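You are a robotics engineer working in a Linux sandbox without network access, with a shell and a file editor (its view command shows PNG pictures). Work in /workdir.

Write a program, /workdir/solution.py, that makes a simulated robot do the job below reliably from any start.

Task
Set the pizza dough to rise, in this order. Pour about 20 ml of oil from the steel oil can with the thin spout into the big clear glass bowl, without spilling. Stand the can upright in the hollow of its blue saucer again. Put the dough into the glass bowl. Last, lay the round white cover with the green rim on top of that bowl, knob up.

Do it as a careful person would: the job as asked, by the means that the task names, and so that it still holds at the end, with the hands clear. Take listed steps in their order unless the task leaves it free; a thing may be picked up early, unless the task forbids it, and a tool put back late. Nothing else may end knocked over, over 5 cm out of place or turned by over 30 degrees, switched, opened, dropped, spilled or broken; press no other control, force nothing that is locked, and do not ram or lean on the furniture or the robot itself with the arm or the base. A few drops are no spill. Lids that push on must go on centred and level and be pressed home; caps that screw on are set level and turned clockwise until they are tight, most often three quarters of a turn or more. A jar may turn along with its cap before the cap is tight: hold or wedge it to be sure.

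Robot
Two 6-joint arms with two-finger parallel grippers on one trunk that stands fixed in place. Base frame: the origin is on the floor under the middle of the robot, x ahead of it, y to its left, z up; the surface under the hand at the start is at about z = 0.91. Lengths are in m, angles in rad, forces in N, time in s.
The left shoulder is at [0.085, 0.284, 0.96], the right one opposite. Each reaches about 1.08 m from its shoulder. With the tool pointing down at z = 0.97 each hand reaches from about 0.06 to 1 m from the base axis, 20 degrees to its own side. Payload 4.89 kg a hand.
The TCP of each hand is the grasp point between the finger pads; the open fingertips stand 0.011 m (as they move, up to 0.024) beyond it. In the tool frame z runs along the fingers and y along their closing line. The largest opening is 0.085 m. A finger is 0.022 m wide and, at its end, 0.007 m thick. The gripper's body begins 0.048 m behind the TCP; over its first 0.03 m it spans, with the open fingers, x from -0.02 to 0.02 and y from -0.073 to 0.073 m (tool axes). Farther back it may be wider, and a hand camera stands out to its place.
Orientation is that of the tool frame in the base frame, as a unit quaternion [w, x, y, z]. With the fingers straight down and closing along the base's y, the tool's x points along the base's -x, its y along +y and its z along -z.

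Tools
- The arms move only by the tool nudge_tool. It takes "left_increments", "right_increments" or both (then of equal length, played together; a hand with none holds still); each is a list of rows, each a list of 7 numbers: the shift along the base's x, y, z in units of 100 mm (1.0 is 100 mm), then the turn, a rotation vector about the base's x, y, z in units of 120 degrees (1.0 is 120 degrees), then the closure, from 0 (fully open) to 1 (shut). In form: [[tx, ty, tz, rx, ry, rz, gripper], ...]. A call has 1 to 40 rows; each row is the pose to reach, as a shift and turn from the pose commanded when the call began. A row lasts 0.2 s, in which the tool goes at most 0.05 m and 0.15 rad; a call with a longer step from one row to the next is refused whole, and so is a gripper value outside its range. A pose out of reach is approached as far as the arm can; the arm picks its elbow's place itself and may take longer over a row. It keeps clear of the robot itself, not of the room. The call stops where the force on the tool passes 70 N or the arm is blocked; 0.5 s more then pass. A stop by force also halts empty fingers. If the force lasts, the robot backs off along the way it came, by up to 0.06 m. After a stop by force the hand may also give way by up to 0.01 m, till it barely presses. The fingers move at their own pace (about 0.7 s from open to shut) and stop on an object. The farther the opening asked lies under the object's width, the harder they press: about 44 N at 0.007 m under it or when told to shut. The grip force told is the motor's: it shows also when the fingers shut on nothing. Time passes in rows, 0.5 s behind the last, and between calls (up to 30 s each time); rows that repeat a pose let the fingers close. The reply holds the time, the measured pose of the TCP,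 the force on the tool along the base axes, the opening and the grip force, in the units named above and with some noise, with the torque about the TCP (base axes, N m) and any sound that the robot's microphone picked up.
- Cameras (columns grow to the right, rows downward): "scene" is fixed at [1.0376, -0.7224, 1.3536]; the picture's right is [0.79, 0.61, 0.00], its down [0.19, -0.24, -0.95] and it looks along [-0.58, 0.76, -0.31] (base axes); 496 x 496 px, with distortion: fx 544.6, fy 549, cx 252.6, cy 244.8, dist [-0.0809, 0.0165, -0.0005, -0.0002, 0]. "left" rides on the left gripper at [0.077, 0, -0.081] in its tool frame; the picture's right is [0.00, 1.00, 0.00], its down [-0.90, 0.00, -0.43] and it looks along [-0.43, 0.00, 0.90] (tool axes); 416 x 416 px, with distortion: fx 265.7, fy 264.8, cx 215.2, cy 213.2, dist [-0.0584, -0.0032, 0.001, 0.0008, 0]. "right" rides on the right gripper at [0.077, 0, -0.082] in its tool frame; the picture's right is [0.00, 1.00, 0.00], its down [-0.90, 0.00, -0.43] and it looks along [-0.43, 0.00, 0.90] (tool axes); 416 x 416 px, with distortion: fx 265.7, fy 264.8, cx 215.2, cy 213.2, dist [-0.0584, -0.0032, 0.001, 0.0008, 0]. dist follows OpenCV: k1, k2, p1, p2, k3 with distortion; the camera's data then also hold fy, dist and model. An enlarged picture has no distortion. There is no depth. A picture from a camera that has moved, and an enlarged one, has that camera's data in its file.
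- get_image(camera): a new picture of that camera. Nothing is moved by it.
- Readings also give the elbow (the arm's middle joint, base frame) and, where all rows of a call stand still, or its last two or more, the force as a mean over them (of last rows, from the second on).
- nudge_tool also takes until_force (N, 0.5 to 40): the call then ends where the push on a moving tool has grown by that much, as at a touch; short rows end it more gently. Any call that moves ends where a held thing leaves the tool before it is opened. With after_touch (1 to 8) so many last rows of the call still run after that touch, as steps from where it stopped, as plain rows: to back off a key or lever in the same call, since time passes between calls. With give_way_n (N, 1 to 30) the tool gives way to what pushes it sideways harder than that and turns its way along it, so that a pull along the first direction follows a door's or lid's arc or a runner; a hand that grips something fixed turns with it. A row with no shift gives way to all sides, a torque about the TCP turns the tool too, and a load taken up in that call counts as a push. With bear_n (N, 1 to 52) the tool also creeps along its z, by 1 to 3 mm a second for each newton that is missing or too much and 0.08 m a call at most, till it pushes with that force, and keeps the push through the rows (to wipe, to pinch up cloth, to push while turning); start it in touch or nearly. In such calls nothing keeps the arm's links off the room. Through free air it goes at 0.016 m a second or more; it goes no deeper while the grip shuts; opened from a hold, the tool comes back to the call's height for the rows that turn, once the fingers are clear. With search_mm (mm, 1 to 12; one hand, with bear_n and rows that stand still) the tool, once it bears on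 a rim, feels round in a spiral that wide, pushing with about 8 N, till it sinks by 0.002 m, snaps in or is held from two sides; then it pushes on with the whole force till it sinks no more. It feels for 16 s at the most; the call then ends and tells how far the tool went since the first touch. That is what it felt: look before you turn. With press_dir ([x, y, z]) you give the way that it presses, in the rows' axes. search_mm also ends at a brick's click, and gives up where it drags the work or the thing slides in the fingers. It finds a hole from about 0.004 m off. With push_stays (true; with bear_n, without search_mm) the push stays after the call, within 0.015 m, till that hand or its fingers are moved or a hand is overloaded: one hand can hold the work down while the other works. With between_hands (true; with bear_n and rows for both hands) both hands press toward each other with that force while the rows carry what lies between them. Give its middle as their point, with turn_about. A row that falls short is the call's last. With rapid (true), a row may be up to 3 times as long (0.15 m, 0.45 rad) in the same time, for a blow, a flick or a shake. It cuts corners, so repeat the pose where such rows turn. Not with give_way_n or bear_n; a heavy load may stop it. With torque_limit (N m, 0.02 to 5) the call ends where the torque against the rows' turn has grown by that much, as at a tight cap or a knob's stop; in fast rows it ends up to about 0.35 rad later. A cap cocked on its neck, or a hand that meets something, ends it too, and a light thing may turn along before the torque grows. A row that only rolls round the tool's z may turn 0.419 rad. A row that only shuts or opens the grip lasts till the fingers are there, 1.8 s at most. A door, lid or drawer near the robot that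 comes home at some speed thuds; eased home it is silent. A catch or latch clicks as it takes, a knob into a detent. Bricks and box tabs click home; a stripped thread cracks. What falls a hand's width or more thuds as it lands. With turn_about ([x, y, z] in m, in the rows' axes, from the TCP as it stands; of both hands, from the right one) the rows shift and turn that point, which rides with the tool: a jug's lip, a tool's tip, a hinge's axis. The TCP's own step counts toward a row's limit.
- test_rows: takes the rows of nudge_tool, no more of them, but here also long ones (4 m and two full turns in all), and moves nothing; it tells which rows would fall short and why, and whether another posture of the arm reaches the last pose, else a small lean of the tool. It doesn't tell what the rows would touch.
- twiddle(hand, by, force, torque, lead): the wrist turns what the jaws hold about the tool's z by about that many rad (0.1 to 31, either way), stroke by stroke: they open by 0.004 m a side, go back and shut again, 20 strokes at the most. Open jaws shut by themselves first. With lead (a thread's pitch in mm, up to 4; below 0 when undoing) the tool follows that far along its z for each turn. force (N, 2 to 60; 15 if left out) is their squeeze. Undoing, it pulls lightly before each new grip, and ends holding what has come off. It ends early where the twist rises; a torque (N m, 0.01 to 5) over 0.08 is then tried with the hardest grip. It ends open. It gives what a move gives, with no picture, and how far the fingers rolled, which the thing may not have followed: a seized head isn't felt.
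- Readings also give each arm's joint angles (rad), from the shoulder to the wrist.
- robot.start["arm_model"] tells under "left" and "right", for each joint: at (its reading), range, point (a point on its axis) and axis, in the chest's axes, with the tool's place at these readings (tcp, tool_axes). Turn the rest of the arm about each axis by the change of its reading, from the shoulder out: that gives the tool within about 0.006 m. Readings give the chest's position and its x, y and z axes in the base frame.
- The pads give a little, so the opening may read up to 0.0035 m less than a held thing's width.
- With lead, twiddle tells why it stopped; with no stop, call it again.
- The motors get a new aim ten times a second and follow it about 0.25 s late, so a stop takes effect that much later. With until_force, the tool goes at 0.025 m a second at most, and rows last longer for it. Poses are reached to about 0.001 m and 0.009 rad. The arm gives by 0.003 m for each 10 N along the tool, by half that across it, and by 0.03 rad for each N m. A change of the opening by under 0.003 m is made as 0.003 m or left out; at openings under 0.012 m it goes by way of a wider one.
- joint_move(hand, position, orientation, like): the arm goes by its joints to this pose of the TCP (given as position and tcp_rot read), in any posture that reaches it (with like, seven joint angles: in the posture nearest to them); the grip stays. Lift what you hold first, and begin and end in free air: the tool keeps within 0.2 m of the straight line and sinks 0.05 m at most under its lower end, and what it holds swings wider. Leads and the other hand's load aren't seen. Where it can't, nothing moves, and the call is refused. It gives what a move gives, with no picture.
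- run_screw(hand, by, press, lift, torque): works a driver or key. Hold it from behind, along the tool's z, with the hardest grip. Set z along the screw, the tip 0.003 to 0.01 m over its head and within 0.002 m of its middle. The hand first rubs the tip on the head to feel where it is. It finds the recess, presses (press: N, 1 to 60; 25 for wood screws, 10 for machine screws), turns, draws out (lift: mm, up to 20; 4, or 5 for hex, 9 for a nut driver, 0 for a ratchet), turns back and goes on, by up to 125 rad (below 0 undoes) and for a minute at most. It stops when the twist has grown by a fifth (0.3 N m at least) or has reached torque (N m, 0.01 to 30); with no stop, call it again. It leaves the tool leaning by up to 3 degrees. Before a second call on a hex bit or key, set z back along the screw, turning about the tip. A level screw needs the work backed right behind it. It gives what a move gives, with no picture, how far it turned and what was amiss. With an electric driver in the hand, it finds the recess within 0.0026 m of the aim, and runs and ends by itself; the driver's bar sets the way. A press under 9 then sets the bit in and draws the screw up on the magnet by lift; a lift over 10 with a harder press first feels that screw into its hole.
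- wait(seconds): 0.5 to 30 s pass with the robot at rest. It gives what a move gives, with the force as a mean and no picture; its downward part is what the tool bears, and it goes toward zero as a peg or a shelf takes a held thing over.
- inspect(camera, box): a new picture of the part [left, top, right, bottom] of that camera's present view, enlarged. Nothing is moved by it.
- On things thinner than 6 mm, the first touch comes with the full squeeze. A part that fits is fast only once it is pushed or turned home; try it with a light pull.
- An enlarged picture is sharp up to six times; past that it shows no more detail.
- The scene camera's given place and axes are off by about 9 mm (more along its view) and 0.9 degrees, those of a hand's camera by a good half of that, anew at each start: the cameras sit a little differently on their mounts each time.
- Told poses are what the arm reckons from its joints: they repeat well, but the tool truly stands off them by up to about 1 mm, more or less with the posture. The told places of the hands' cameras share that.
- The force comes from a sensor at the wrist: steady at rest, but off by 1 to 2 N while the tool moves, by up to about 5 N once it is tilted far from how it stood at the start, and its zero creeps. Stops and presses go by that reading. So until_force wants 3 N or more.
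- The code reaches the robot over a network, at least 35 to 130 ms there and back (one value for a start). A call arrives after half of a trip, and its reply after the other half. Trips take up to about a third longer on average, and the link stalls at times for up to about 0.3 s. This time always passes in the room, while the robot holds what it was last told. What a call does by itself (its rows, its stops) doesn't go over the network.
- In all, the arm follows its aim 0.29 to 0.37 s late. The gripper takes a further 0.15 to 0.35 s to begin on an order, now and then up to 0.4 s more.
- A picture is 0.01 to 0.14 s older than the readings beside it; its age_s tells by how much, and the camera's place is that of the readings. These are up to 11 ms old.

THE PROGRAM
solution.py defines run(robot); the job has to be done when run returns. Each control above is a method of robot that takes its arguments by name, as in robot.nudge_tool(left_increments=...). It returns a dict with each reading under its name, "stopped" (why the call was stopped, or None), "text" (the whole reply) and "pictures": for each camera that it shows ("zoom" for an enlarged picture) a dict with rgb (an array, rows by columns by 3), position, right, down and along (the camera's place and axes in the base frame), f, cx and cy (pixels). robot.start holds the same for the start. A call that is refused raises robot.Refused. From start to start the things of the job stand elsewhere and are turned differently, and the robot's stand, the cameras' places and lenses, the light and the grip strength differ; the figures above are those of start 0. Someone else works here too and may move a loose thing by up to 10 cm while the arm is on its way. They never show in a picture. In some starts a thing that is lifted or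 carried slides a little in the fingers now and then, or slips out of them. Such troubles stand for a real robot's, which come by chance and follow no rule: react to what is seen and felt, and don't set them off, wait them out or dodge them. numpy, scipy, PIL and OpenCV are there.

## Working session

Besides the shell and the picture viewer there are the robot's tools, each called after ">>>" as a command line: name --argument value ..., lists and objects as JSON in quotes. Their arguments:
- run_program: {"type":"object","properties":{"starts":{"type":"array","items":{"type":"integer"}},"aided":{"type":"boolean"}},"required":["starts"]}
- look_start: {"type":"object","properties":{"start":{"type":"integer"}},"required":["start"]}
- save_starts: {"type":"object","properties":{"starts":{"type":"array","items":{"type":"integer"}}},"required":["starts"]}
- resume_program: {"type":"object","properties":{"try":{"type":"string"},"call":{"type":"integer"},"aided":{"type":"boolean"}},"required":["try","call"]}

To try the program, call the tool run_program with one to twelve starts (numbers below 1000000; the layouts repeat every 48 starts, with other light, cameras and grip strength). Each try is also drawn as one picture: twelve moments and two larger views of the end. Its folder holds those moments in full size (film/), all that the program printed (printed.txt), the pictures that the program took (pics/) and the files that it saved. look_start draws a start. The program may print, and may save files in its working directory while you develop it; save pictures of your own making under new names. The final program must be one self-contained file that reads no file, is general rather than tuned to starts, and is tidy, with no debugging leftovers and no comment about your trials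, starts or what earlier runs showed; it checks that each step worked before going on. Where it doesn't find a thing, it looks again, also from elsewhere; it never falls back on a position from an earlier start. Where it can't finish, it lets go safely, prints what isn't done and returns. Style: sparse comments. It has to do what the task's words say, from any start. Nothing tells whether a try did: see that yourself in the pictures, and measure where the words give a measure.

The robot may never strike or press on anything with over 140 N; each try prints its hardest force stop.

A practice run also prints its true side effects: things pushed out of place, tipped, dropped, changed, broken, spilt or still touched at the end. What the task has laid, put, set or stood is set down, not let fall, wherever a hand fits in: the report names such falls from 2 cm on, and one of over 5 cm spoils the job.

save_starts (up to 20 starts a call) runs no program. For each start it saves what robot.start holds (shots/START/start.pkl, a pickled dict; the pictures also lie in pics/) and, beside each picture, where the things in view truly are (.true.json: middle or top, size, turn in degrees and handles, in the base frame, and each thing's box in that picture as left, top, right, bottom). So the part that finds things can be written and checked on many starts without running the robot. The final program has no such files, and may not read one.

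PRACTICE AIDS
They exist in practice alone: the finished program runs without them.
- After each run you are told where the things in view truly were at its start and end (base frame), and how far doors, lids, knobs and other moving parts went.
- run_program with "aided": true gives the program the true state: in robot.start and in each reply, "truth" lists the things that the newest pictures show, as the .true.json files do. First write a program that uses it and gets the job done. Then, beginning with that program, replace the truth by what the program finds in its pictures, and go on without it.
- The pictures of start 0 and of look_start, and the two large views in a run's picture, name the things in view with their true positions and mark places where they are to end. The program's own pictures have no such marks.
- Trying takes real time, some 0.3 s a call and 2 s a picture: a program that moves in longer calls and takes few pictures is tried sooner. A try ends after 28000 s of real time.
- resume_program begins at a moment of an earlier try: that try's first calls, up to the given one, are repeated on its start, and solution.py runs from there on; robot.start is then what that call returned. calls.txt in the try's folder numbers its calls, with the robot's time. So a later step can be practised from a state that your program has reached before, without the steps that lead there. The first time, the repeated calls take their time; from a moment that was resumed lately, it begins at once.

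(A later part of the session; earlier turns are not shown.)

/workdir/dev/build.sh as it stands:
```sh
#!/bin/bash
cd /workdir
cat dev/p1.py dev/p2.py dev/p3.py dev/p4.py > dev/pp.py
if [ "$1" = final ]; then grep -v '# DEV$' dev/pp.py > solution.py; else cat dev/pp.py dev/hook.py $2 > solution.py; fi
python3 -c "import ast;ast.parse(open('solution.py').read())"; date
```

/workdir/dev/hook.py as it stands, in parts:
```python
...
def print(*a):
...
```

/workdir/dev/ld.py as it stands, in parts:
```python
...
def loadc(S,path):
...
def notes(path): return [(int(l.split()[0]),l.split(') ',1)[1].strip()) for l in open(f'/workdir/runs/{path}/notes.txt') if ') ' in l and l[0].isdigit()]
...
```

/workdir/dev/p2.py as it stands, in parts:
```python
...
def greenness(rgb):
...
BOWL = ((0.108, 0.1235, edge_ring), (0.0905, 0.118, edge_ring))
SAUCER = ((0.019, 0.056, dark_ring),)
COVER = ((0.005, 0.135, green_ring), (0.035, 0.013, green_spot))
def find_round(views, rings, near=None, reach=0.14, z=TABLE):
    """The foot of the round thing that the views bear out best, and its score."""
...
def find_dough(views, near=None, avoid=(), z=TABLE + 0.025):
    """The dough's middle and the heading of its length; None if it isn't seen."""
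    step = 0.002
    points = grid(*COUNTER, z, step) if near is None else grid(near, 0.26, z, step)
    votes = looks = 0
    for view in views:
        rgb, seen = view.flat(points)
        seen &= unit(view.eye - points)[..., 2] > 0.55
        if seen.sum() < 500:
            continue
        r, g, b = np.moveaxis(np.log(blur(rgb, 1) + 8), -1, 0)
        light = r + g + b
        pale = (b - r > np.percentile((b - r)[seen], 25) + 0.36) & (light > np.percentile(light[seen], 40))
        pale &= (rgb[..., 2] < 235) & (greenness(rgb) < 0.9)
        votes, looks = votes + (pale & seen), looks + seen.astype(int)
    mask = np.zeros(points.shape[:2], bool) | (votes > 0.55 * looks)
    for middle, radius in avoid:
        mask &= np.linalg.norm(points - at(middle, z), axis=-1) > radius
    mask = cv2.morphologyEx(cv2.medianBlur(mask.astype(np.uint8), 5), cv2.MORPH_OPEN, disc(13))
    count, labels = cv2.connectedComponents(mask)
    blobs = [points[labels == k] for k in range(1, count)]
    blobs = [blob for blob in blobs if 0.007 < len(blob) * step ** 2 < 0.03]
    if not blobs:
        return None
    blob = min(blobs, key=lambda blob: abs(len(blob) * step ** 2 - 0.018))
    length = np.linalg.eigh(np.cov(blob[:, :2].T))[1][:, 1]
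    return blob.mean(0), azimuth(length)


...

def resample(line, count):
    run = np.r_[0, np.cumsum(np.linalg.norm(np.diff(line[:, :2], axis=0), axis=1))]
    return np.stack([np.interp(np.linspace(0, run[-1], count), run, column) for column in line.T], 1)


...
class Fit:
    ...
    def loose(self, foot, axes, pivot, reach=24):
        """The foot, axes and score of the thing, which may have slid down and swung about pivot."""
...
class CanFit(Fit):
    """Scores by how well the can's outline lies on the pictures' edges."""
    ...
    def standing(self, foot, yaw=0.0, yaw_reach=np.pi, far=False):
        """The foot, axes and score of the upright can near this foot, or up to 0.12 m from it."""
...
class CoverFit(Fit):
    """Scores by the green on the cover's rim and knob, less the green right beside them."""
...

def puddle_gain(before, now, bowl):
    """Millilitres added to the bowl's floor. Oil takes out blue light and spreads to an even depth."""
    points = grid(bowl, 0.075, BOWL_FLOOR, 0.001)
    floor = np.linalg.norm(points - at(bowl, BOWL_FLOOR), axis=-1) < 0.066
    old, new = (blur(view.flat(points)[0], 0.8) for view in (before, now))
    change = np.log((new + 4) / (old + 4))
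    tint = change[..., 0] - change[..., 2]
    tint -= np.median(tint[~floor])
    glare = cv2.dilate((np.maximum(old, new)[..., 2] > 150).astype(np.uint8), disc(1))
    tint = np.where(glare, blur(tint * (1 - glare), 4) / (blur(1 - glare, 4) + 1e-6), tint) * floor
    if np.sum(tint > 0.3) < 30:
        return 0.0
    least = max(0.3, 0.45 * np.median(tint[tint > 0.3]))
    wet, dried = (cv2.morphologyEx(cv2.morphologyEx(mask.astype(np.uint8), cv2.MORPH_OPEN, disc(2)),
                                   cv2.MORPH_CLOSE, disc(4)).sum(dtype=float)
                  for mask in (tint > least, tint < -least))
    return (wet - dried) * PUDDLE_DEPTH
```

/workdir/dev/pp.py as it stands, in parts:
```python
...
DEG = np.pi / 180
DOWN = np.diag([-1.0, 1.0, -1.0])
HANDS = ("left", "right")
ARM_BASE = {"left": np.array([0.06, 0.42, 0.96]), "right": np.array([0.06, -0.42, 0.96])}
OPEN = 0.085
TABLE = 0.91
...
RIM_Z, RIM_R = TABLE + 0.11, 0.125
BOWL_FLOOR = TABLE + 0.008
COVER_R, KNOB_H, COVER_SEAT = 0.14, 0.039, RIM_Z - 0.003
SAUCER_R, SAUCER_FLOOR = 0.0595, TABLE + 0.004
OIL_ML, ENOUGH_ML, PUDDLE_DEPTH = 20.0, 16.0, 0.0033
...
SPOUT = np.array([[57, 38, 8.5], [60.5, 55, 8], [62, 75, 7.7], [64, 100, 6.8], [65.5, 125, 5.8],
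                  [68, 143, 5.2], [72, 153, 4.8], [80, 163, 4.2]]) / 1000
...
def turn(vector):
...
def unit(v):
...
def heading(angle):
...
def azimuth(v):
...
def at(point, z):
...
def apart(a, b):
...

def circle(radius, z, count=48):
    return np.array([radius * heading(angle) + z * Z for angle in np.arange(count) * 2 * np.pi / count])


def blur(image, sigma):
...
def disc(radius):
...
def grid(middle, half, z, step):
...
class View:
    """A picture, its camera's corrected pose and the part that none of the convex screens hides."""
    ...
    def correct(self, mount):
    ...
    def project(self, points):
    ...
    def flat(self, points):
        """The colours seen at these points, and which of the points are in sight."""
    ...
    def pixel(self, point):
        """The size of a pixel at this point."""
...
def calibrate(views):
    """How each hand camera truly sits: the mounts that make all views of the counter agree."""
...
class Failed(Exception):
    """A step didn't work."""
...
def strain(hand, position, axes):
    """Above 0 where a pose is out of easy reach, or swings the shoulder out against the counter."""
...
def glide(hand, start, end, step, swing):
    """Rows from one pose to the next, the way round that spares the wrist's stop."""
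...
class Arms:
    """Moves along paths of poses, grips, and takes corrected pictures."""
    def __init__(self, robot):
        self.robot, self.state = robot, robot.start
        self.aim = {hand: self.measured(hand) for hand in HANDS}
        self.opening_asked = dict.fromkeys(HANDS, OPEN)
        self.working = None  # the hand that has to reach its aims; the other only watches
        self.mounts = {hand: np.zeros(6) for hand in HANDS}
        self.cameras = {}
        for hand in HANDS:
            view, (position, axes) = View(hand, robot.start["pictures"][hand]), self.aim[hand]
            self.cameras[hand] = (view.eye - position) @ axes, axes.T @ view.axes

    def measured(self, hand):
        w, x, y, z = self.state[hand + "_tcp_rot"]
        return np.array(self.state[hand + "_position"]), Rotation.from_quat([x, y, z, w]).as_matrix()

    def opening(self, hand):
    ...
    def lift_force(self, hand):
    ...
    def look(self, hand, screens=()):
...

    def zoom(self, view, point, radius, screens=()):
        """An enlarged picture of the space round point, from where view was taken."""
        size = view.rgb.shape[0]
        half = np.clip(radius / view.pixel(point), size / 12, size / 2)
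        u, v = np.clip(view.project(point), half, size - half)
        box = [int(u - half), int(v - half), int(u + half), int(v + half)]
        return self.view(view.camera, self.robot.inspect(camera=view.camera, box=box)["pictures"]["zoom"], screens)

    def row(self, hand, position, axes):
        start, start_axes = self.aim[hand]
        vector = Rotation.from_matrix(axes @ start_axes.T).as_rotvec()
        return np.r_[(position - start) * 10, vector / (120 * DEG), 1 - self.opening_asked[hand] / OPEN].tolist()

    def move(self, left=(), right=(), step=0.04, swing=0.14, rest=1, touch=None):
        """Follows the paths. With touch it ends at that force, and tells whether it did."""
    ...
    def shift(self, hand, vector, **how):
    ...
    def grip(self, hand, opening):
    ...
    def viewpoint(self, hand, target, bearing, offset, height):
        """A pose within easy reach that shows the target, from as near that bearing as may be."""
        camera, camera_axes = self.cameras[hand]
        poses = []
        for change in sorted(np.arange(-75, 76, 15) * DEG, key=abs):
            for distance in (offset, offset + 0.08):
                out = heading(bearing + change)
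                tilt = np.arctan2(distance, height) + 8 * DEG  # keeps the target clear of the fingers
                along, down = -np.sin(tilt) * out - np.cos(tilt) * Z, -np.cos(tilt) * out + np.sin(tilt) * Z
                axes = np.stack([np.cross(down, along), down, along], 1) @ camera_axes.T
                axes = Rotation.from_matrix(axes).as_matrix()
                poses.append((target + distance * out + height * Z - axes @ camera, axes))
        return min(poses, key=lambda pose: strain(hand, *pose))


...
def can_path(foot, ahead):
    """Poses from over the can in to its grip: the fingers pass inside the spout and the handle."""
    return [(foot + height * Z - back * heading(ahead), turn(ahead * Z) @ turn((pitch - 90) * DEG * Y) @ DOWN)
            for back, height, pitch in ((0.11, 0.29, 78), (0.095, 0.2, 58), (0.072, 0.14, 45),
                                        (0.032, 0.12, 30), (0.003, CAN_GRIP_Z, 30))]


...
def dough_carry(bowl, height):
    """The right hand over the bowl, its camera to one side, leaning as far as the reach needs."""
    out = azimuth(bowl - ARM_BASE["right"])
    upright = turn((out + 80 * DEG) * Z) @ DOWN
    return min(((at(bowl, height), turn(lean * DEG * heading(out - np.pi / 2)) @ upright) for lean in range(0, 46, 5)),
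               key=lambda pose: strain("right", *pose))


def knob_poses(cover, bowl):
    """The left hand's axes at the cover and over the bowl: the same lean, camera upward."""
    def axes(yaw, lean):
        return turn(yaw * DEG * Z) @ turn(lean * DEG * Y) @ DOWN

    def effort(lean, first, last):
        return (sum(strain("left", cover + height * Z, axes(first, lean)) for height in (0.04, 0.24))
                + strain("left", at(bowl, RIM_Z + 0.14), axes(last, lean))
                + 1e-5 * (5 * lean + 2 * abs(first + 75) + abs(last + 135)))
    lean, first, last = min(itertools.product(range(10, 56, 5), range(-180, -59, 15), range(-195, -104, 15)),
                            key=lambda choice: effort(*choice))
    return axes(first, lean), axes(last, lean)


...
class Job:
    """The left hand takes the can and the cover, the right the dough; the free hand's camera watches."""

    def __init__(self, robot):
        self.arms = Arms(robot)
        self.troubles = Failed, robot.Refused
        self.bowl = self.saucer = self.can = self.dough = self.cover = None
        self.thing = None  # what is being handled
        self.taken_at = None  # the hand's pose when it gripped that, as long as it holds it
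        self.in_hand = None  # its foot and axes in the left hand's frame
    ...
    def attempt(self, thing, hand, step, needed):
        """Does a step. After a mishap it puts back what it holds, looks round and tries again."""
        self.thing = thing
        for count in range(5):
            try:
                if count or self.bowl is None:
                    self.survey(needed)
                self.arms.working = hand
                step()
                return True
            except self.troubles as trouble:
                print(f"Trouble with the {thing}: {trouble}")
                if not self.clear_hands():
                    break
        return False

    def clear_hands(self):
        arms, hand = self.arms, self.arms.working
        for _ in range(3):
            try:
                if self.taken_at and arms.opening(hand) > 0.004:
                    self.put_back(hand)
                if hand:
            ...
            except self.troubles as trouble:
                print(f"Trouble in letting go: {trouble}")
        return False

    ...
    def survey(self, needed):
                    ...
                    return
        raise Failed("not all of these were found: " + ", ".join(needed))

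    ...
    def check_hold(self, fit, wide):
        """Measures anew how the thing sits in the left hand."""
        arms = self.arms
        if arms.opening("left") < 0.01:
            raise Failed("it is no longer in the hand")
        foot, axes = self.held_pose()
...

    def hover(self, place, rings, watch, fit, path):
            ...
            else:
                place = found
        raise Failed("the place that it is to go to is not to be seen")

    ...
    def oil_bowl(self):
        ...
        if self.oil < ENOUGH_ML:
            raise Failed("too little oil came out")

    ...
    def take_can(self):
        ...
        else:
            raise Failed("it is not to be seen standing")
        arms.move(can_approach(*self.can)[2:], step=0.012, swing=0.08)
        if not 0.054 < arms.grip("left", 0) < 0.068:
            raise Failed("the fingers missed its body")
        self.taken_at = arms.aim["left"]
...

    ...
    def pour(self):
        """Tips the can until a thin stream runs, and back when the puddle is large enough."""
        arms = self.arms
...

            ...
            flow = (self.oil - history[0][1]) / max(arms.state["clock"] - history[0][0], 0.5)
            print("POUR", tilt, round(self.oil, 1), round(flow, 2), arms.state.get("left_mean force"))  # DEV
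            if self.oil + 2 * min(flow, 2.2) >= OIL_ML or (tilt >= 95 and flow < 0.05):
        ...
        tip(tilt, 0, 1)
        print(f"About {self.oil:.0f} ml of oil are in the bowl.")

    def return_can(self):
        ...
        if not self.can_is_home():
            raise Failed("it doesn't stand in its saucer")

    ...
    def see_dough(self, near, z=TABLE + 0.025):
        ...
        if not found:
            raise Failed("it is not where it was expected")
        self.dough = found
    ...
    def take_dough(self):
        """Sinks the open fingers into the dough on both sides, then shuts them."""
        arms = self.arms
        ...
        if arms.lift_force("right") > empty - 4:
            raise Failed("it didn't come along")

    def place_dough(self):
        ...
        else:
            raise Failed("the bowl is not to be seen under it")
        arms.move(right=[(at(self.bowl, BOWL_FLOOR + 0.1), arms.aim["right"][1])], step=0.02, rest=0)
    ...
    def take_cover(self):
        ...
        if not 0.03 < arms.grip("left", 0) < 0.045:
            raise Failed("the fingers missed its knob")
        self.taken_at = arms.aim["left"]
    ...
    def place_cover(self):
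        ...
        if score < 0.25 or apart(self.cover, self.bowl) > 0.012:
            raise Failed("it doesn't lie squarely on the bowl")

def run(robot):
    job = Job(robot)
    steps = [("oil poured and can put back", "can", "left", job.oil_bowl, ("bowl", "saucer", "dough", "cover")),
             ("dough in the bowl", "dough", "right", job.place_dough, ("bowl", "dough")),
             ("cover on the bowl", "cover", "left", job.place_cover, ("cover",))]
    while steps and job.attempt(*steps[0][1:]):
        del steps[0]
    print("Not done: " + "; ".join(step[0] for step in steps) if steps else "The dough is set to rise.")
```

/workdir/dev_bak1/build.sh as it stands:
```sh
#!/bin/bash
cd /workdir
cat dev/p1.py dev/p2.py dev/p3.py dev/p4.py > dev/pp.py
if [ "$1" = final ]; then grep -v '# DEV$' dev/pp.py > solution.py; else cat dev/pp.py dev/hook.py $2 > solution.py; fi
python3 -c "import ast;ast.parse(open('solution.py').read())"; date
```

```bash
cd /workdir; python3 - <<'E'
p=open('dev/p1.py').read()
p=p.replace('''def circle(''','''def levelled(axes):
    """The nearest axes whose z points up."""
    hinge = np.cross(axes[:, 2], Z)
    return turn(unit(hinge) * np.arctan2(np.linalg.norm(hinge), axes[2, 2])) @ axes


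def circle(''')
open('dev/p1.py','w').write(p)

p=open('dev/p2.py').read()
a=p.index('    votes = looks = 0'); b=p.index('def resample')
p=p[:a]+'''    votes, looks = np.zeros((2, *points.shape[:2]))
    for view in views:
        rgb, seen = view.flat(points)
        seen &= unit(view.eye - points)[..., 2] > 0.5
        if seen.sum() < 500:
            continue
        r, g, b = np.moveaxis(np.log(blur(rgb, 1) + 8), -1, 0)
        light = r + g + b
        pale = (b - r > np.percentile((b - r)[seen], 20) + 0.36) & (light > np.percentile(light[seen], 30))
        votes += pale & seen & (rgb[..., 2] < 235) & (greenness(rgb) < 0.9)
        looks += seen
    pale = votes > 0.55 * looks
    counter = np.pad(((looks > 0) & ~pale)[2:-2, 2:-2], 2)
    for middle, radius in avoid:
        pale &= np.linalg.norm(points - at(middle, z), axis=-1) > radius
    count, labels = cv2.connectedComponents(
        cv2.morphologyEx(cv2.medianBlur(pale.astype(np.uint8), 5), cv2.MORPH_OPEN, disc(13)))
    blobs = [labels == k for k in range(1, count) if 0.007 < np.sum(labels == k) * step ** 2 < 0.03]

    def doubt(blob):
        if near is not None:
            return apart(points[blob].mean(0), near)
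        around = cv2.dilate(blob.astype(np.uint8), disc(8)) > cv2.erode(blob.astype(np.uint8), disc(4), borderValue=0)
        return abs(blob.sum() * step ** 2 / 0.018 - 1) - 2 * counter[around].mean()

    if not blobs:
        return None
    inside = points[min(blobs, key=doubt)]
    return inside.mean(0), azimuth(np.linalg.eigh(np.cov(inside[:, :2].T))[1][:, 1])


'''+p[b:]
p=p.replace('''def puddle_gain(''','''def find_cover(views):
    """The cover's foot and axes, be it level on the counter or the bowl, or aslant; None if it isn't seen."""
    def best(rings, heights):
        return max((find_round(views, rings, z=z) for z in heights), key=lambda found: found[1])

    foot, score = best(COVER, (TABLE, COVER_SEAT))
    if score > 0.42:
        return foot, np.eye(3)
    foot = best(COVER[1:], TABLE + np.arange(0, 0.13, 0.015))[0] + 0.015 * Z
    views = [view for view in views if view.flat(grid(foot, 0.1, foot[2], 0.02))[1].mean() > 0.5]
    if not views:
        return None
    foot, axes, score = CoverFit(views).loose(foot, np.eye(3), foot + 0.035 * Z, reach=52)
    return (foot, axes) if score > 0.4 else None


def find_things(views):
    (bowl, bowl_score), (saucer, saucer_score) = find_round(views, BOWL), find_round(views, SAUCER)
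    cover = find_cover(views)
    found = {"bowl": bowl if bowl_score > 0.17 else None, "saucer": saucer if saucer_score > 0.15 else None,
             "cover": cover, "dough": find_dough(views, avoid=[(cover[0], COVER_R + 0.01)] if cover else [])}
    return {name: thing for name, thing in found.items() if thing is not None}


def puddle_gain(''')
open('dev/p2.py','w').write(p)

p=open('dev/p3.py').read()
a=p.index('        self.cameras = {}'); b=p.index('    def measured')
p=p[:a]+'''        self.cameras = {hand: View(hand, robot.start["pictures"][hand]) for hand in HANDS}  # in the tools' frames
        for hand, camera in self.cameras.items():
            position, axes = self.aim[hand]
            camera.eye, camera.axes = (camera.eye - position) @ axes, axes.T @ camera.axes

'''+p[b:]
a=p.index('    def zoom(self'); b=p.index('    def row(self')
p=p[:a]+'''    def zoom(self, hand, point, radius, screens=()):
        """An enlarged picture of the space round point."""
        camera, (position, axes) = self.cameras[hand], self.measured(hand)
        point, size = (point - position) @ axes, camera.rgb.shape[0]
        half = np.clip(radius / camera.pixel(point), size / 12, size / 2)
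        u, v = np.clip(camera.project(point), half, size - half)
        box = [int(u - half), int(v - half), int(u + half), int(v + half)]
        return self.view(hand, self.robot.inspect(camera=hand, box=box)["pictures"]["zoom"], screens)

'''+p[b:]
p=p.replace('camera, camera_axes = self.cameras[hand]','camera = self.cameras[hand]').replace('@ camera_axes.T','@ camera.axes.T').replace('axes @ camera, axes','axes @ camera.eye, axes')
open('dev/p3.py','w').write(p)
E
cat > dev/p4.py <<'E'


# ---------------------------------------------------------------- grips and paths

def overhead(x, y, yaw):
    return np.array([x, y, TABLE + 0.39]), turn(yaw * DEG * Z) @ DOWN


SURVEY = [(overhead(0.48, 0.26, 75), overhead(0.48, -0.12, -75)),
          (overhead(0.64, 0.38, -85), overhead(0.62, -0.20, 85)),
          (overhead(0.62, 0.18, 0), overhead(0.62, -0.20, 0)),
          (overhead(0.44, 0.34, 30), overhead(0.42, -0.10, 0)),
          (overhead(0.66, 0.44, 20), overhead(0.60, -0.42, -20))]
PARK = {"left": overhead(0.5, 0.35, 0), "right": overhead(0.5, -0.35, 0)}
CAN_GRIP_Z, CAN_OPENING, CAN_LIFT = 0.115, 0.079, 0.165
KNOB_GRIP_Z = KNOB_H - 0.002

# From where a camera watches: bearing, distance and height.
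WATCH_CAN = -100 * DEG, 0.33, 0.42
WATCH_OIL = -130 * DEG, 0.2, 0.42
WATCH_DOUGH = 80 * DEG, 0.33, 0.46
WATCH_COVER = -90 * DEG, 0.38, 0.4


def can_path(foot, ahead):
    """Poses from over the can in to its grip: the fingers pass inside the spout and the handle."""
    return [(foot + height * Z - back * heading(ahead), turn(ahead * Z) @ turn((pitch - 90) * DEG * Y) @ DOWN)
            for back, height, pitch in ((0.11, 0.29, 78), (0.095, 0.2, 58), (0.072, 0.14, 45),
                                        (0.032, 0.12, 30), (0.003, CAN_GRIP_Z, 30))]


def can_approach(foot, axes):
    side = axes[:, 1] * np.sign(axes[:, 1] @ (foot - ARM_BASE["left"]))
    return min((can_path(foot, azimuth(side) + skew * DEG) for skew in (0, 4, 8, 12)),
               key=lambda path: max(strain("left", *pose) for pose in path))


def dough_grip(middle, length, bowl):
    """The right hand's axes: closing across the dough, if it can with its camera away from the bowl."""
    yaw = length if heading(length) @ (bowl - middle) > 0 else length + np.pi
    return min((turn(angle * Z) @ DOWN for angle in (yaw, yaw + np.pi)),
               key=lambda axes: round(strain("right", middle, axes), 3))


def dough_carry(bowl, height):
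    """The right hand over the bowl, its camera to one side, leaning as far as the reach needs."""
    out = azimuth(bowl - ARM_BASE["right"])
    upright = turn((out + 80 * DEG) * Z) @ DOWN
    return min(((at(bowl, height), turn(lean * DEG * heading(out - np.pi / 2)) @ upright) for lean in range(0, 46, 5)),
               key=lambda pose: strain("right", *pose))


def knob_grip(foot, slant, bowl):
    """The left hand's axes at the cover and over the bowl: the same lean, camera upward."""
    def axes(yaw, lean):
        return turn(yaw * DEG * Z) @ turn(lean * DEG * Y) @ DOWN

    def effort(lean, first, last):
        taking = slant @ axes(first, lean)
        return (sum(strain("left", foot + height * slant[:, 2], taking) for height in (0.04, 0.2))
                + max(0, taking[2, 2] + 0.55) + strain("left", at(bowl, RIM_Z + 0.14), axes(last, lean))
                + 1e-5 * (5 * abs(lean - 20) + 2 * abs(first + 75) + abs(last + 135)))
    lean, first, last = min(itertools.product(range(10, 56, 5), range(-180, -29, 15), range(-195, -104, 15)),
                            key=lambda choice: effort(*choice))
    return slant @ axes(first, lean), axes(last, lean)


def clear_of(point, obstacle, distance):
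    away = at(point - obstacle, 0)
    return point + unit(away) * max(0, distance - np.linalg.norm(away))


# ---------------------------------------------------------------- the job

class Job:
    """The left hand takes the can and the cover, the right the dough; the free hand's camera watches."""

    def __init__(self, robot):
        self.arms = Arms(robot)
        self.troubles = Failed, robot.Refused
        self.bowl = self.saucer = self.can = self.dough = self.cover = None
        self.cover_home = None
        self.thing = None  # what is being handled
        self.home = None  # while that is held: its own place and the hand's axes there
        self.in_hand = None  # its foot and axes in the working hand's frame
        self.oil = 0.0

    def attempt(self, thing, hand, step, needed):
        """Does a step. After a mishap it puts back what it holds, looks round and tries again."""
        self.thing = thing
        for count in range(7):
            try:
                if count or self.bowl is None:
                    self.survey(needed)
                self.arms.working = hand
                step()
                return True
            except self.troubles as trouble:
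                print(f"Trouble with the {thing}: {trouble}")
                if not self.clear_hands():
                    break
        return False

    def survey(self, needed):
        arms = self.arms
        views = [arms.look(hand) for hand in HANDS]
        for left, right in SURVEY:
            arms.move([left], [right], rest=2)
            views += [arms.look(hand) for hand in HANDS]
            if len(views) < 6:
                continue
            mounts, agreeing = calibrate(views)
            if agreeing > 200:
                arms.mounts, seen = mounts, find_things(views)
                if all(name in seen for name in needed):
                    vars(self).update(seen)
                    return
        raise Failed("not all of these were found: " + ", ".join(needed))

    # ---- holding, carrying and letting go

    def hold(self, foot, thing_axes):
        position, axes = self.arms.measured(self.arms.working)
        self.in_hand = (foot - position) @ axes, axes.T @ thing_axes

    def held_pose(self):
        position, axes = self.arms.measured(self.arms.working)
        return position + axes @ self.in_hand[0], axes @ self.in_hand[1]

    def held_screen(self, fit):
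        foot, axes = self.held_pose()
        return [foot + fit.hull @ axes.T]

    def holding(self, foot, axes):
        """The hand's pose that gives what it holds this foot and these axes."""
        hand_axes = axes @ self.in_hand[1].T
        return foot - hand_axes @ self.in_hand[0], hand_axes

    def holding_level(self, foot, hand_axes):
        return self.holding(foot, levelled(hand_axes @ self.in_hand[1]))

    def check_hold(self, fit):
        """Measures anew how the thing sits in the left hand."""
        arms = self.arms
        if arms.opening("left") < 0.01:
            raise Failed("it is no longer in the hand")
        foot, axes = self.held_pose()
        views = [arms.look("left"), arms.zoom("right", foot + axes @ fit.middle, 0.165)]
        foot, axes, score = fit(views).loose(foot, axes, arms.measured("left")[0])
        if score < fit.least:
            raise Failed("it is not seen between the fingers")
        self.hold(foot, axes)

    def close_up(self, place, rings, fit):
        level, radius, _ = rings[0]
        return self.arms.zoom("right", place + level * Z, radius + 0.04, self.held_screen(fit))

    def hover(self, place, rings, watch, fit, path):
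        """Follows path(place) until the round thing is seen to be there. Gives its place and picture."""
        arms, (bearing, offset, height) = self.arms, watch
        changes = [0, 25, -25, 50]
        for _ in range(7):
            arms.move(path(place), [arms.viewpoint("right", place, bearing + changes[0] * DEG, offset, height)],
                      step=0.03, swing=0.12, rest=2)
            rough, _ = find_round([arms.look("right", self.held_screen(fit))], rings, place)
            view = self.close_up(rough, rings, fit)
            found, score = find_round([view], rings, rough, 0.02)
            if score < 0.2:
                changes = changes[1:] + changes[:1]
            elif apart(found, place) < 0.007:
                self.check_hold(fit)
                return place, view
            else:
                place = found
        raise Failed("the place that it is to go to is not to be seen")

    def set_down(self, place, rings, watch, fit, path, seat_z, hand_axes):
        """Lowers the held thing onto a round one until it is felt and seen to rest level there."""
        arms = self.arms
        for _ in range(4):
            place, before = self.hover(place, rings, watch, fit, path)
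            seat = at(place, seat_z)
            arms.move([self.holding_level(seat + 0.035 * Z, hand_axes)], step=0.018, swing=0.06)
            now = self.close_up(place, rings, fit)
            before.screens = now.screens
            before.correct(arms.mounts["right"])
            (was, clear), (found, score) = (find_round([view], rings, place, 0.02) for view in (before, now))
            if apart(was, found) > 0.006 or score < 0.7 * clear:
                continue
            self.check_hold(fit)
            arms.move([self.holding_level(seat + height * Z, hand_axes) for height in (0.028, 0.015)],
                      step=0.008, swing=0.05)
            touched = arms.shift("left", -0.03 * Z, step=0.0015, touch=4)
            self.check_hold(fit)
            foot, axes = self.held_pose()
            if touched and np.linalg.norm(foot - seat) < 0.009 and axes[2, 2] > np.cos(6 * DEG):
                self.let_go()
                return place
            arms.shift("left", 0.04 * Z, step=0.008)
        raise Failed("it doesn't come to rest in its place")

    def let_go(self):
        arms, hand, self.home = self.arms, self.arms.working, None
        position, axes = arms.aim[hand]
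        if self.thing == "can" and axes[2, 2] > -0.8:
            arms.grip(hand, CAN_OPENING)
            path = can_path(position - CAN_GRIP_Z * Z, azimuth(axes[:, 2]))
            arms.move([(position - 0.03 * axes[:, 2], axes), path[2]], step=0.012, swing=0.08, rest=0)
            arms.move(path[1::-1], step=0.03, rest=2)
        else:
            arms.grip(hand, max(0.065, arms.opening_asked[hand]))
            arms.shift(hand, 0.05 * Z, step=0.012, rest=0)
            arms.opening_asked[hand] = OPEN
            arms.move(**{hand: [(at(position, max(position[2] + 0.05, RIM_Z + 0.14)), axes)]}, rest=2)

    def put_back(self):
        arms, hand, (foot, home_axes) = self.arms, self.arms.working, self.home
        position, axes = arms.aim[hand]
        target, target_axes = self.holding_level(foot + 0.035 * Z, home_axes)
        path = [(target, target_axes)]
        if apart(position, target) > 0.03:
            height = target[2] + 0.13
            path[:0] = (at(position, max(height, position[2])), axes), (at(target, height), target_axes)
        arms.move(**{hand: path}, step=0.02, swing=0.1)
        arms.shift(hand, -0.05 * Z, step=0.003, touch=5)

    def clear_hands(self):
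        arms, hand = self.arms, self.arms.working
        for _ in range(3):
            try:
                if self.home and arms.opening(hand) > 0.007:
                    self.put_back()
                if hand:
                    self.let_go()
                arms.working = None
                return True
            except self.troubles as trouble:
                print(f"Trouble in letting go: {trouble}")
        return False

    # ---- oil

    def oil_bowl(self):
        if self.oil >= ENOUGH_ML:
            self.watch_can(0)
            if self.can_is_home():
                return
        self.take_can()
        for _ in range(4):
            if self.oil < ENOUGH_ML:
                self.pour()
        hand_axes = self.home[1]
        self.saucer = self.set_down(self.saucer, SAUCER, WATCH_CAN, CanFit,
                                    lambda saucer: [self.holding_level(saucer + CAN_LIFT * Z, hand_axes)],
                                    SAUCER_FLOOR, hand_axes)
        if not self.can_is_home():
            raise Failed("it doesn't stand in its saucer")
        if self.oil < ENOUGH_ML:
            raise Failed("too little oil came out")

    def watch_can(self, change):
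        arms = self.arms
        foot = self.can[0] if self.can else at(self.saucer, SAUCER_FLOOR)
        bearing = azimuth(ARM_BASE["left"] - foot) + change * DEG
        arms.opening_asked["left"] = CAN_OPENING
        arms.move([arms.viewpoint("left", foot + 0.09 * Z, bearing, 0.19, 0.3)],
                  [arms.viewpoint("right", foot, *WATCH_CAN)], rest=2)
        return foot

    def see_can(self, near, yaw=None):
        fit = CanFit([self.arms.look("left")])
        foot, axes, score = fit.standing(near) if yaw is None else fit.standing(near, yaw, 24 * DEG)
        if score < 0.27 and yaw is None:
            foot, axes, score = fit.standing(near, far=True)
        if score > 0.27:
            self.can = foot, axes
        return score > 0.27

    def can_is_home(self):
        return self.see_can(at(self.saucer, SAUCER_FLOOR)) and apart(self.can[0], self.saucer) < 0.008

    def take_can(self):
        arms = self.arms
        for change in (0, 0, 30, -30):
            aimed = self.watch_can(change)
            if not self.see_can(aimed) or apart(self.can[0], aimed) > 0.04:
                continue
            (foot, axes), path = self.can, can_approach(*self.can)
            arms.move(path[:3], step=0.03, rest=2)
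            if self.see_can(foot, azimuth(axes[:, 0])):
                break
            arms.move(path[1::-1], step=0.03, rest=0)
        else:
            raise Failed("it is not to be seen standing")
        arms.move(can_approach(*self.can)[2:], step=0.012, swing=0.08)
        self.hold(*self.can)
        self.check_hold(CanFit)
        if apart(self.held_pose()[0], self.can[0]) > 0.01:
            raise Failed("it has moved")
        if not 0.054 < arms.grip("left", 0) < 0.068:
            raise Failed("the fingers missed its body")
        self.hold(*self.can)
        self.home = self.can[0], arms.aim["left"][1]
        arms.shift("left", 0.03 * Z, step=0.008, rest=0)
        arms.shift("left", (CAN_LIFT - 0.03) * Z, step=0.02)
        self.check_hold(CanFit)

    def pour_pose(self, bowl, spout, tilt):
        cos, sin = np.cos(tilt * DEG), np.sin(tilt * DEG)
        tip = at(bowl, RIM_Z + 0.025 + max(0.19 * cos - 0.028 * sin, 0.125 * cos - 0.01 * sin, 0.015))
        axes = turn(spout * Z) @ turn(tilt * DEG * Y)
        return self.holding(tip - 0.03 * heading(spout) - axes @ (SPOUT[-1, :2] @ [X, Z]), axes)

    def spout_heading(self, bowl):
        square = azimuth(bowl - ARM_BASE["left"]) + (10 + 90 * np.sign(self.in_hand[1][1, 0])) * DEG
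        return min((square + change * DEG for change in (0, 15, -15, 30, -30)),
                   key=lambda spout: max(strain("left", *self.pour_pose(bowl, spout, tilt)) for tilt in (0, 45, 90)))

    def pour(self):
        """Tips the can until a thin stream runs, and back when the puddle is large enough."""
        arms = self.arms
        self.bowl, _ = self.hover(self.bowl, BOWL, WATCH_OIL, CanFit,
                                  lambda bowl: [self.pour_pose(bowl, self.spout_heading(bowl), 0)])
        bowl, spout, earlier = self.bowl, self.spout_heading(self.bowl), self.oil

        def tip(start, end, rest):
            tilts = np.linspace(start, end, int(abs(end - start) / 7) + 2)[1:]
            arms.move([self.pour_pose(bowl, spout, tilt) for tilt in tilts], rest=rest)
            return end

        def bowl_view():
            return arms.zoom("right", at(bowl, BOWL_FLOOR), 0.11)

        def measure():
            view = bowl_view()
            in_place = find_round([view], BOWL, bowl, 0.008)[1] > 0.21
            if in_place:
                self.oil = max(self.oil, earlier + puddle_gain(before, view, bowl))
            return in_place

        tilt = tip(0, 15, 1)
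        before, history = bowl_view(), []
        for _ in range(80):
            if not measure():
                break
            history = history[-3:] + [(arms.state["clock"], self.oil)]
            flow = (self.oil - history[0][1]) / max(arms.state["clock"] - history[0][0], 0.5)
            print("POUR", tilt, round(self.oil, 1), round(flow, 2), arms.state.get("left_mean force"))  # DEV
            if self.oil + 2 * min(flow, 2.2) >= OIL_ML or (tilt >= 95 and flow < 0.05):
                break
            more = 5 if self.oil < earlier + 0.3 else 1.5 if flow < 0.8 else 0
            tilt = tip(tilt, min(tilt + more, 95), 0)
        tilt = tip(tilt, max(tilt - 25, 0), 5)
        measure()
        tip(tilt, 0, 1)
        print(f"About {self.oil:.0f} ml of oil are in the bowl.")
        self.check_hold(CanFit)

    # ---- dough

    def see_dough(self, near, slack, z=TABLE + 0.025):
        found = find_dough([self.arms.look("right")], near, [(self.cover[0], COVER_R + 0.01)], z)
        if not found or apart(found[0], near) > slack:
            raise Failed("it is not where it was expected")
        return found

    def take_dough(self):
        """Sinks the open fingers into the dough on both sides, then shuts them."""
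        arms = self.arms
        arms.move([arms.viewpoint("left", self.bowl, *WATCH_DOUGH)],
                  [(at(self.dough[0], TABLE + 0.2), dough_grip(*self.dough, self.bowl))], rest=2)
        middle, length = self.see_dough(self.dough[0], 0.12)
        axes = dough_grip(middle, length, self.bowl)
        arms.move(right=[(at(middle, TABLE + height), axes) for height in (0.17, 0.08)], step=0.03, rest=2)
        empty = arms.lift_force("right")
        self.see_dough(middle, 0.015)
        arms.move(right=[(at(middle, TABLE + 0.052), axes)], step=0.007)
        self.see_dough(middle, 0.02)
        arms.move(right=[(at(middle, TABLE + 0.02), axes)], step=0.006)
        arms.grip("right", 0)
        self.home = at(middle, TABLE), axes
        self.hold(at(middle, TABLE - 0.035), np.eye(3))  # it hangs lower than it lay
        arms.shift("right", 0.025 * Z, step=0.004)
        arms.shift("right", 0.06 * Z, step=0.01, rest=2)
        print("DOUGH", arms.opening("right"), arms.lift_force("right") - empty)  # DEV
        if arms.lift_force("right") > empty - 4:
            raise Failed("it didn't come along")

    def place_dough(self):
        arms = self.arms
        if apart(self.dough[0], self.bowl) < 0.06:
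            return
        self.take_dough()
        carry = RIM_Z + 0.135
        arms.shift("right", (carry - arms.aim["right"][0][2]) * Z, step=0.03, rest=0)
        for _ in range(4):
            arms.move(right=[dough_carry(self.bowl, carry)], step=0.03, rest=2)
            aimed = self.bowl
            if self.see_bowl() and apart(self.bowl, aimed) < 0.015:
                break
        else:
            raise Failed("the bowl is not to be seen under it")
        arms.move(right=[(at(self.bowl, BOWL_FLOOR + 0.1), arms.aim["right"][1])], step=0.02, rest=0)
        arms.shift("right", -0.06 * Z, step=0.004, touch=7)
        self.let_go()
        arms.move(right=[arms.viewpoint("right", self.bowl, -100 * DEG, 0.1, 0.4)], rest=2)
        if not self.see_bowl():
            raise Failed("the bowl is not to be seen round it")
        self.dough = self.see_dough(self.bowl, 0.05, BOWL_FLOOR + 0.035)

    def see_bowl(self):
        found, score = find_round([self.arms.look(hand) for hand in HANDS], BOWL, self.bowl)
        if score > 0.17:
            self.bowl = found
        return score > 0.17

    # ---- cover

    def take_cover(self):
        arms, (foot, slant) = self.arms, self.cover
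        axes, last_axes = knob_grip(foot, slant, self.bowl)
        self.cover_home = self.cover_home or (foot, axes)
        arms.opening_asked["left"] = OPEN
        near = foot + 0.1 * slant[:, 2]
        arms.move([(at(near, TABLE + 0.28), axes), (near, axes)], [PARK["right"]], rest=2)
        seen, _, score = CoverFit([arms.look("left")]).loose(foot, slant, foot, reach=0)
        if score < 0.4 or np.linalg.norm(seen - foot) > 0.012:
            raise Failed("it is not where it was expected")
        foot = at(seen, foot[2])
        arms.move([(foot + 0.07 * slant[:, 2], axes)], step=0.015, rest=0)
        if arms.move([(foot + KNOB_GRIP_Z * slant[:, 2], axes)], step=0.005, touch=8):
            raise Failed("the fingers met something on the way to its knob")
        if not 0.03 < arms.grip("left", 0) < 0.045:
            raise Failed("the fingers missed its knob")
        if foot[2] < TABLE + 0.005:
            self.cover_home = foot, axes
        self.home = self.cover_home
        self.hold(foot, slant)
        position, forward = arms.aim["left"][0], max(0, 0.35 - foot[0]) * X  # away from the shoulder
        arms.move([(position + 0.01 * Z, axes), (position + 0.03 * Z + forward, axes)], step=0.012, rest=0)
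        return last_axes

    def place_cover(self):
        arms, hand_axes = self.arms, self.take_cover()
        can, can_axes = self.can
        tip = can + SPOUT[-1, 0] * can_axes[:, 0]

        def path(bowl):
            """Up, then round the can to over the bowl."""
            start = self.holding_level(at(self.held_pose()[0], RIM_Z + 0.09), arms.aim["left"][1])
            end = self.holding_level(clear_of(at(bowl, RIM_Z + 0.09), tip, COVER_R + 0.04), hand_axes)
            room = min(0.27, apart(end[0], can))
            return [start, *[(clear_of(position, can, room), axes) for position, axes in glide("left", start, end, 0.08, 0.33)]]

        self.bowl = self.set_down(self.bowl, BOWL, WATCH_COVER, CoverFit, path, COVER_SEAT, hand_axes)
        found, score = find_round([arms.look("left")], COVER, self.bowl, z=COVER_SEAT)
        if score < 0.35 or apart(found, self.bowl) > 0.01:
            raise Failed("it doesn't lie squarely on the bowl")
        arms.shift("left", 0.06 * Z)


def run(robot):
    job = Job(robot)
    steps = [("oil poured and can put back", "can", "left", job.oil_bowl, ("bowl", "saucer", "dough", "cover")),
             ("dough in the bowl", "dough", "right", job.place_dough, ("bowl", "dough")),
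             ("cover on the bowl", "cover", "left", job.place_cover, ("cover",))]
    while steps and job.attempt(*steps[0][1:]):
        del steps[0]
    print("Not done: " + "; ".join(step[0] for step in steps) if steps else "The dough is set to rise.")
E
sed -i 's/COVER_SEAT = 0.14, 0.039, RIM_Z - 0.003/COVER_SEAT = 0.14, 0.039, RIM_Z/' dev/p1.py; dev/build.sh
cat > dev/a.py <<'E'
import sys,time,pickle; sys.path.insert(0,'/workdir/dev')
import pp as S, ld, numpy as np, cv2
np.set_printoptions(suppress=True,precision=1,linewidth=200)
for s in (1,2,3,5,6,7,8,9,10,11,12):
    run=f'010_start{s}'; W,L=ld.loadc(S,run); N=ld.notes(run)
    th=S.find_things([W[c] for c in sorted(W) if 0<c<=8]); T=W[8].T
    out=[(th['dough'][0]-T['pizza dough']['centre'])[:2]*1000]
    cs=[c for c,t in N if t.startswith('find_round COVER') and c in W and W[c].camera=='left' and W[c].last['left_position'][2]<1.03][:1]
    for c in cs:
        f=S.at(W[c].T['round bowl cover']['centre'],0.91)
        r=S.CoverFit([W[c]]).loose(f+[0.002,-0.002,0],np.eye(3),f,0); out+=[(r[0]-f)*1000,'%.2f'%r[2]]
    cs=[c for c,t in N if t.startswith('find_dough') and c in W and W[c].camera=='right' and c>8 and c-1 not in W or t.startswith('find_dough') and (c-1,'find_round BOWL') in [(a,b[:15]) for a,b in N]][:3]
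    for c in cs:
        d=np.array(W[c].T['pizza dough']['centre']); r=S.find_dough([W[c]],d,z=max(0.935,d[2])); out+=[(r[0]-d)[:2]*1000 if r else None]
    print(s,*out,[t.split()[-1] for c,t in N if t.startswith('standing')])
E
python3 dev/a.py
```

```text
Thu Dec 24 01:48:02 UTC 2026
1 [0.6 2.5] [ 2. -1. -1.] 0.93 [1.4 1.4] [0.3 2.6] [ 0.5 -2.9] ['0.425', '0.281', '0.421']
2 [-0.3  1.1] [-2. -1.  1.] 0.88 [1.6 1.4] [-0.1  2.8] [-0.1  1.7] ['0.421', '0.289', '0.384']
3 [1.1 0.8] [ 0.6  0.  -2.6] 0.82 [1.5 0.8] [1.1 3.1] [3.2 4.4] ['0.419', '0.308', '0.454']
5 [0.9 1.3] [ 1.  -0.4 -3.6] 0.77 [0.7 2.8] [0.6 3.5] [1.7 3.9] ['0.373', '0.337', '0.392']
6 [1.3 1.7] [ 1.  -0.6 -2.6] 0.97 [1.2 2.6] [0.9 2.5] [-0.2  1.2] ['0.427', '0.304', '0.428']
7 [0.2 2.2] [-0.6 -0.6 -2.6] 0.94 [0.7 1.9] [-0.7  2.9] [0.9 4.6] ['0.380', '0.324', '0.409']
8 [-0.4  0.3] [ 1.6 -0.6 -1.6] 0.96 [0.6 2.2] [-1.6  3.6] [-1.3  2.6] ['0.431', '0.331', '0.442']
9 [1.5 2.9] [-1.4 -1.6 -1.6] 0.93 [1.4 1.9] [1.  2.6] [2.3 4.2] ['0.396', '0.340', '0.434']
10 [2.2 2.9] [ 0.4 -1.  -2.6] 0.77 [2.5 3.4] [2.1 3.4] [-0.7  0.9] ['0.389', '0.334', '0.397']
11 [1.7 3.1] [ 0.6 -2.4 -2.6] 0.94 [0.6 3.2] [-0.3  4. ] [0.2 1.9] ['0.419', '0.308', '0.444']
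12 [1.7 2.3] [ 1.  -2.  -2.6] 0.97 [1.1 1.7] [-0.3  3.4] [1.6 4. ] ['0.425', '0.324', '0.436']
```

```bash
cd /workdir; python3 - <<'E'
p=open('dev/p4.py').read()
a=p.index('    def see_can('); b=p.index('    def can_is_home')
p=p[:a]+'''    def see_can(self, near):
        fit = CanFit([self.arms.look("left")])
        for far in (False, True):
            foot, axes, score = fit.standing(near, far=far)
            if score > 0.29:
                self.can = foot, axes
                return True
        return False

'''+p[b:]
p=p.replace('''            if self.see_can(foot, azimuth(axes[:, 0])):
                break
''','''            foot, axes, score = CanFit([arms.look("left")]).standing(foot, azimuth(axes[:, 0]), 24 * DEG)
            if score > 0.21:
                self.can = foot, axes
                break
''')
open('dev/p4.py','w').write(p)
E
dev/build.sh
```

```text
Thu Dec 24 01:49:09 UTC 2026
```

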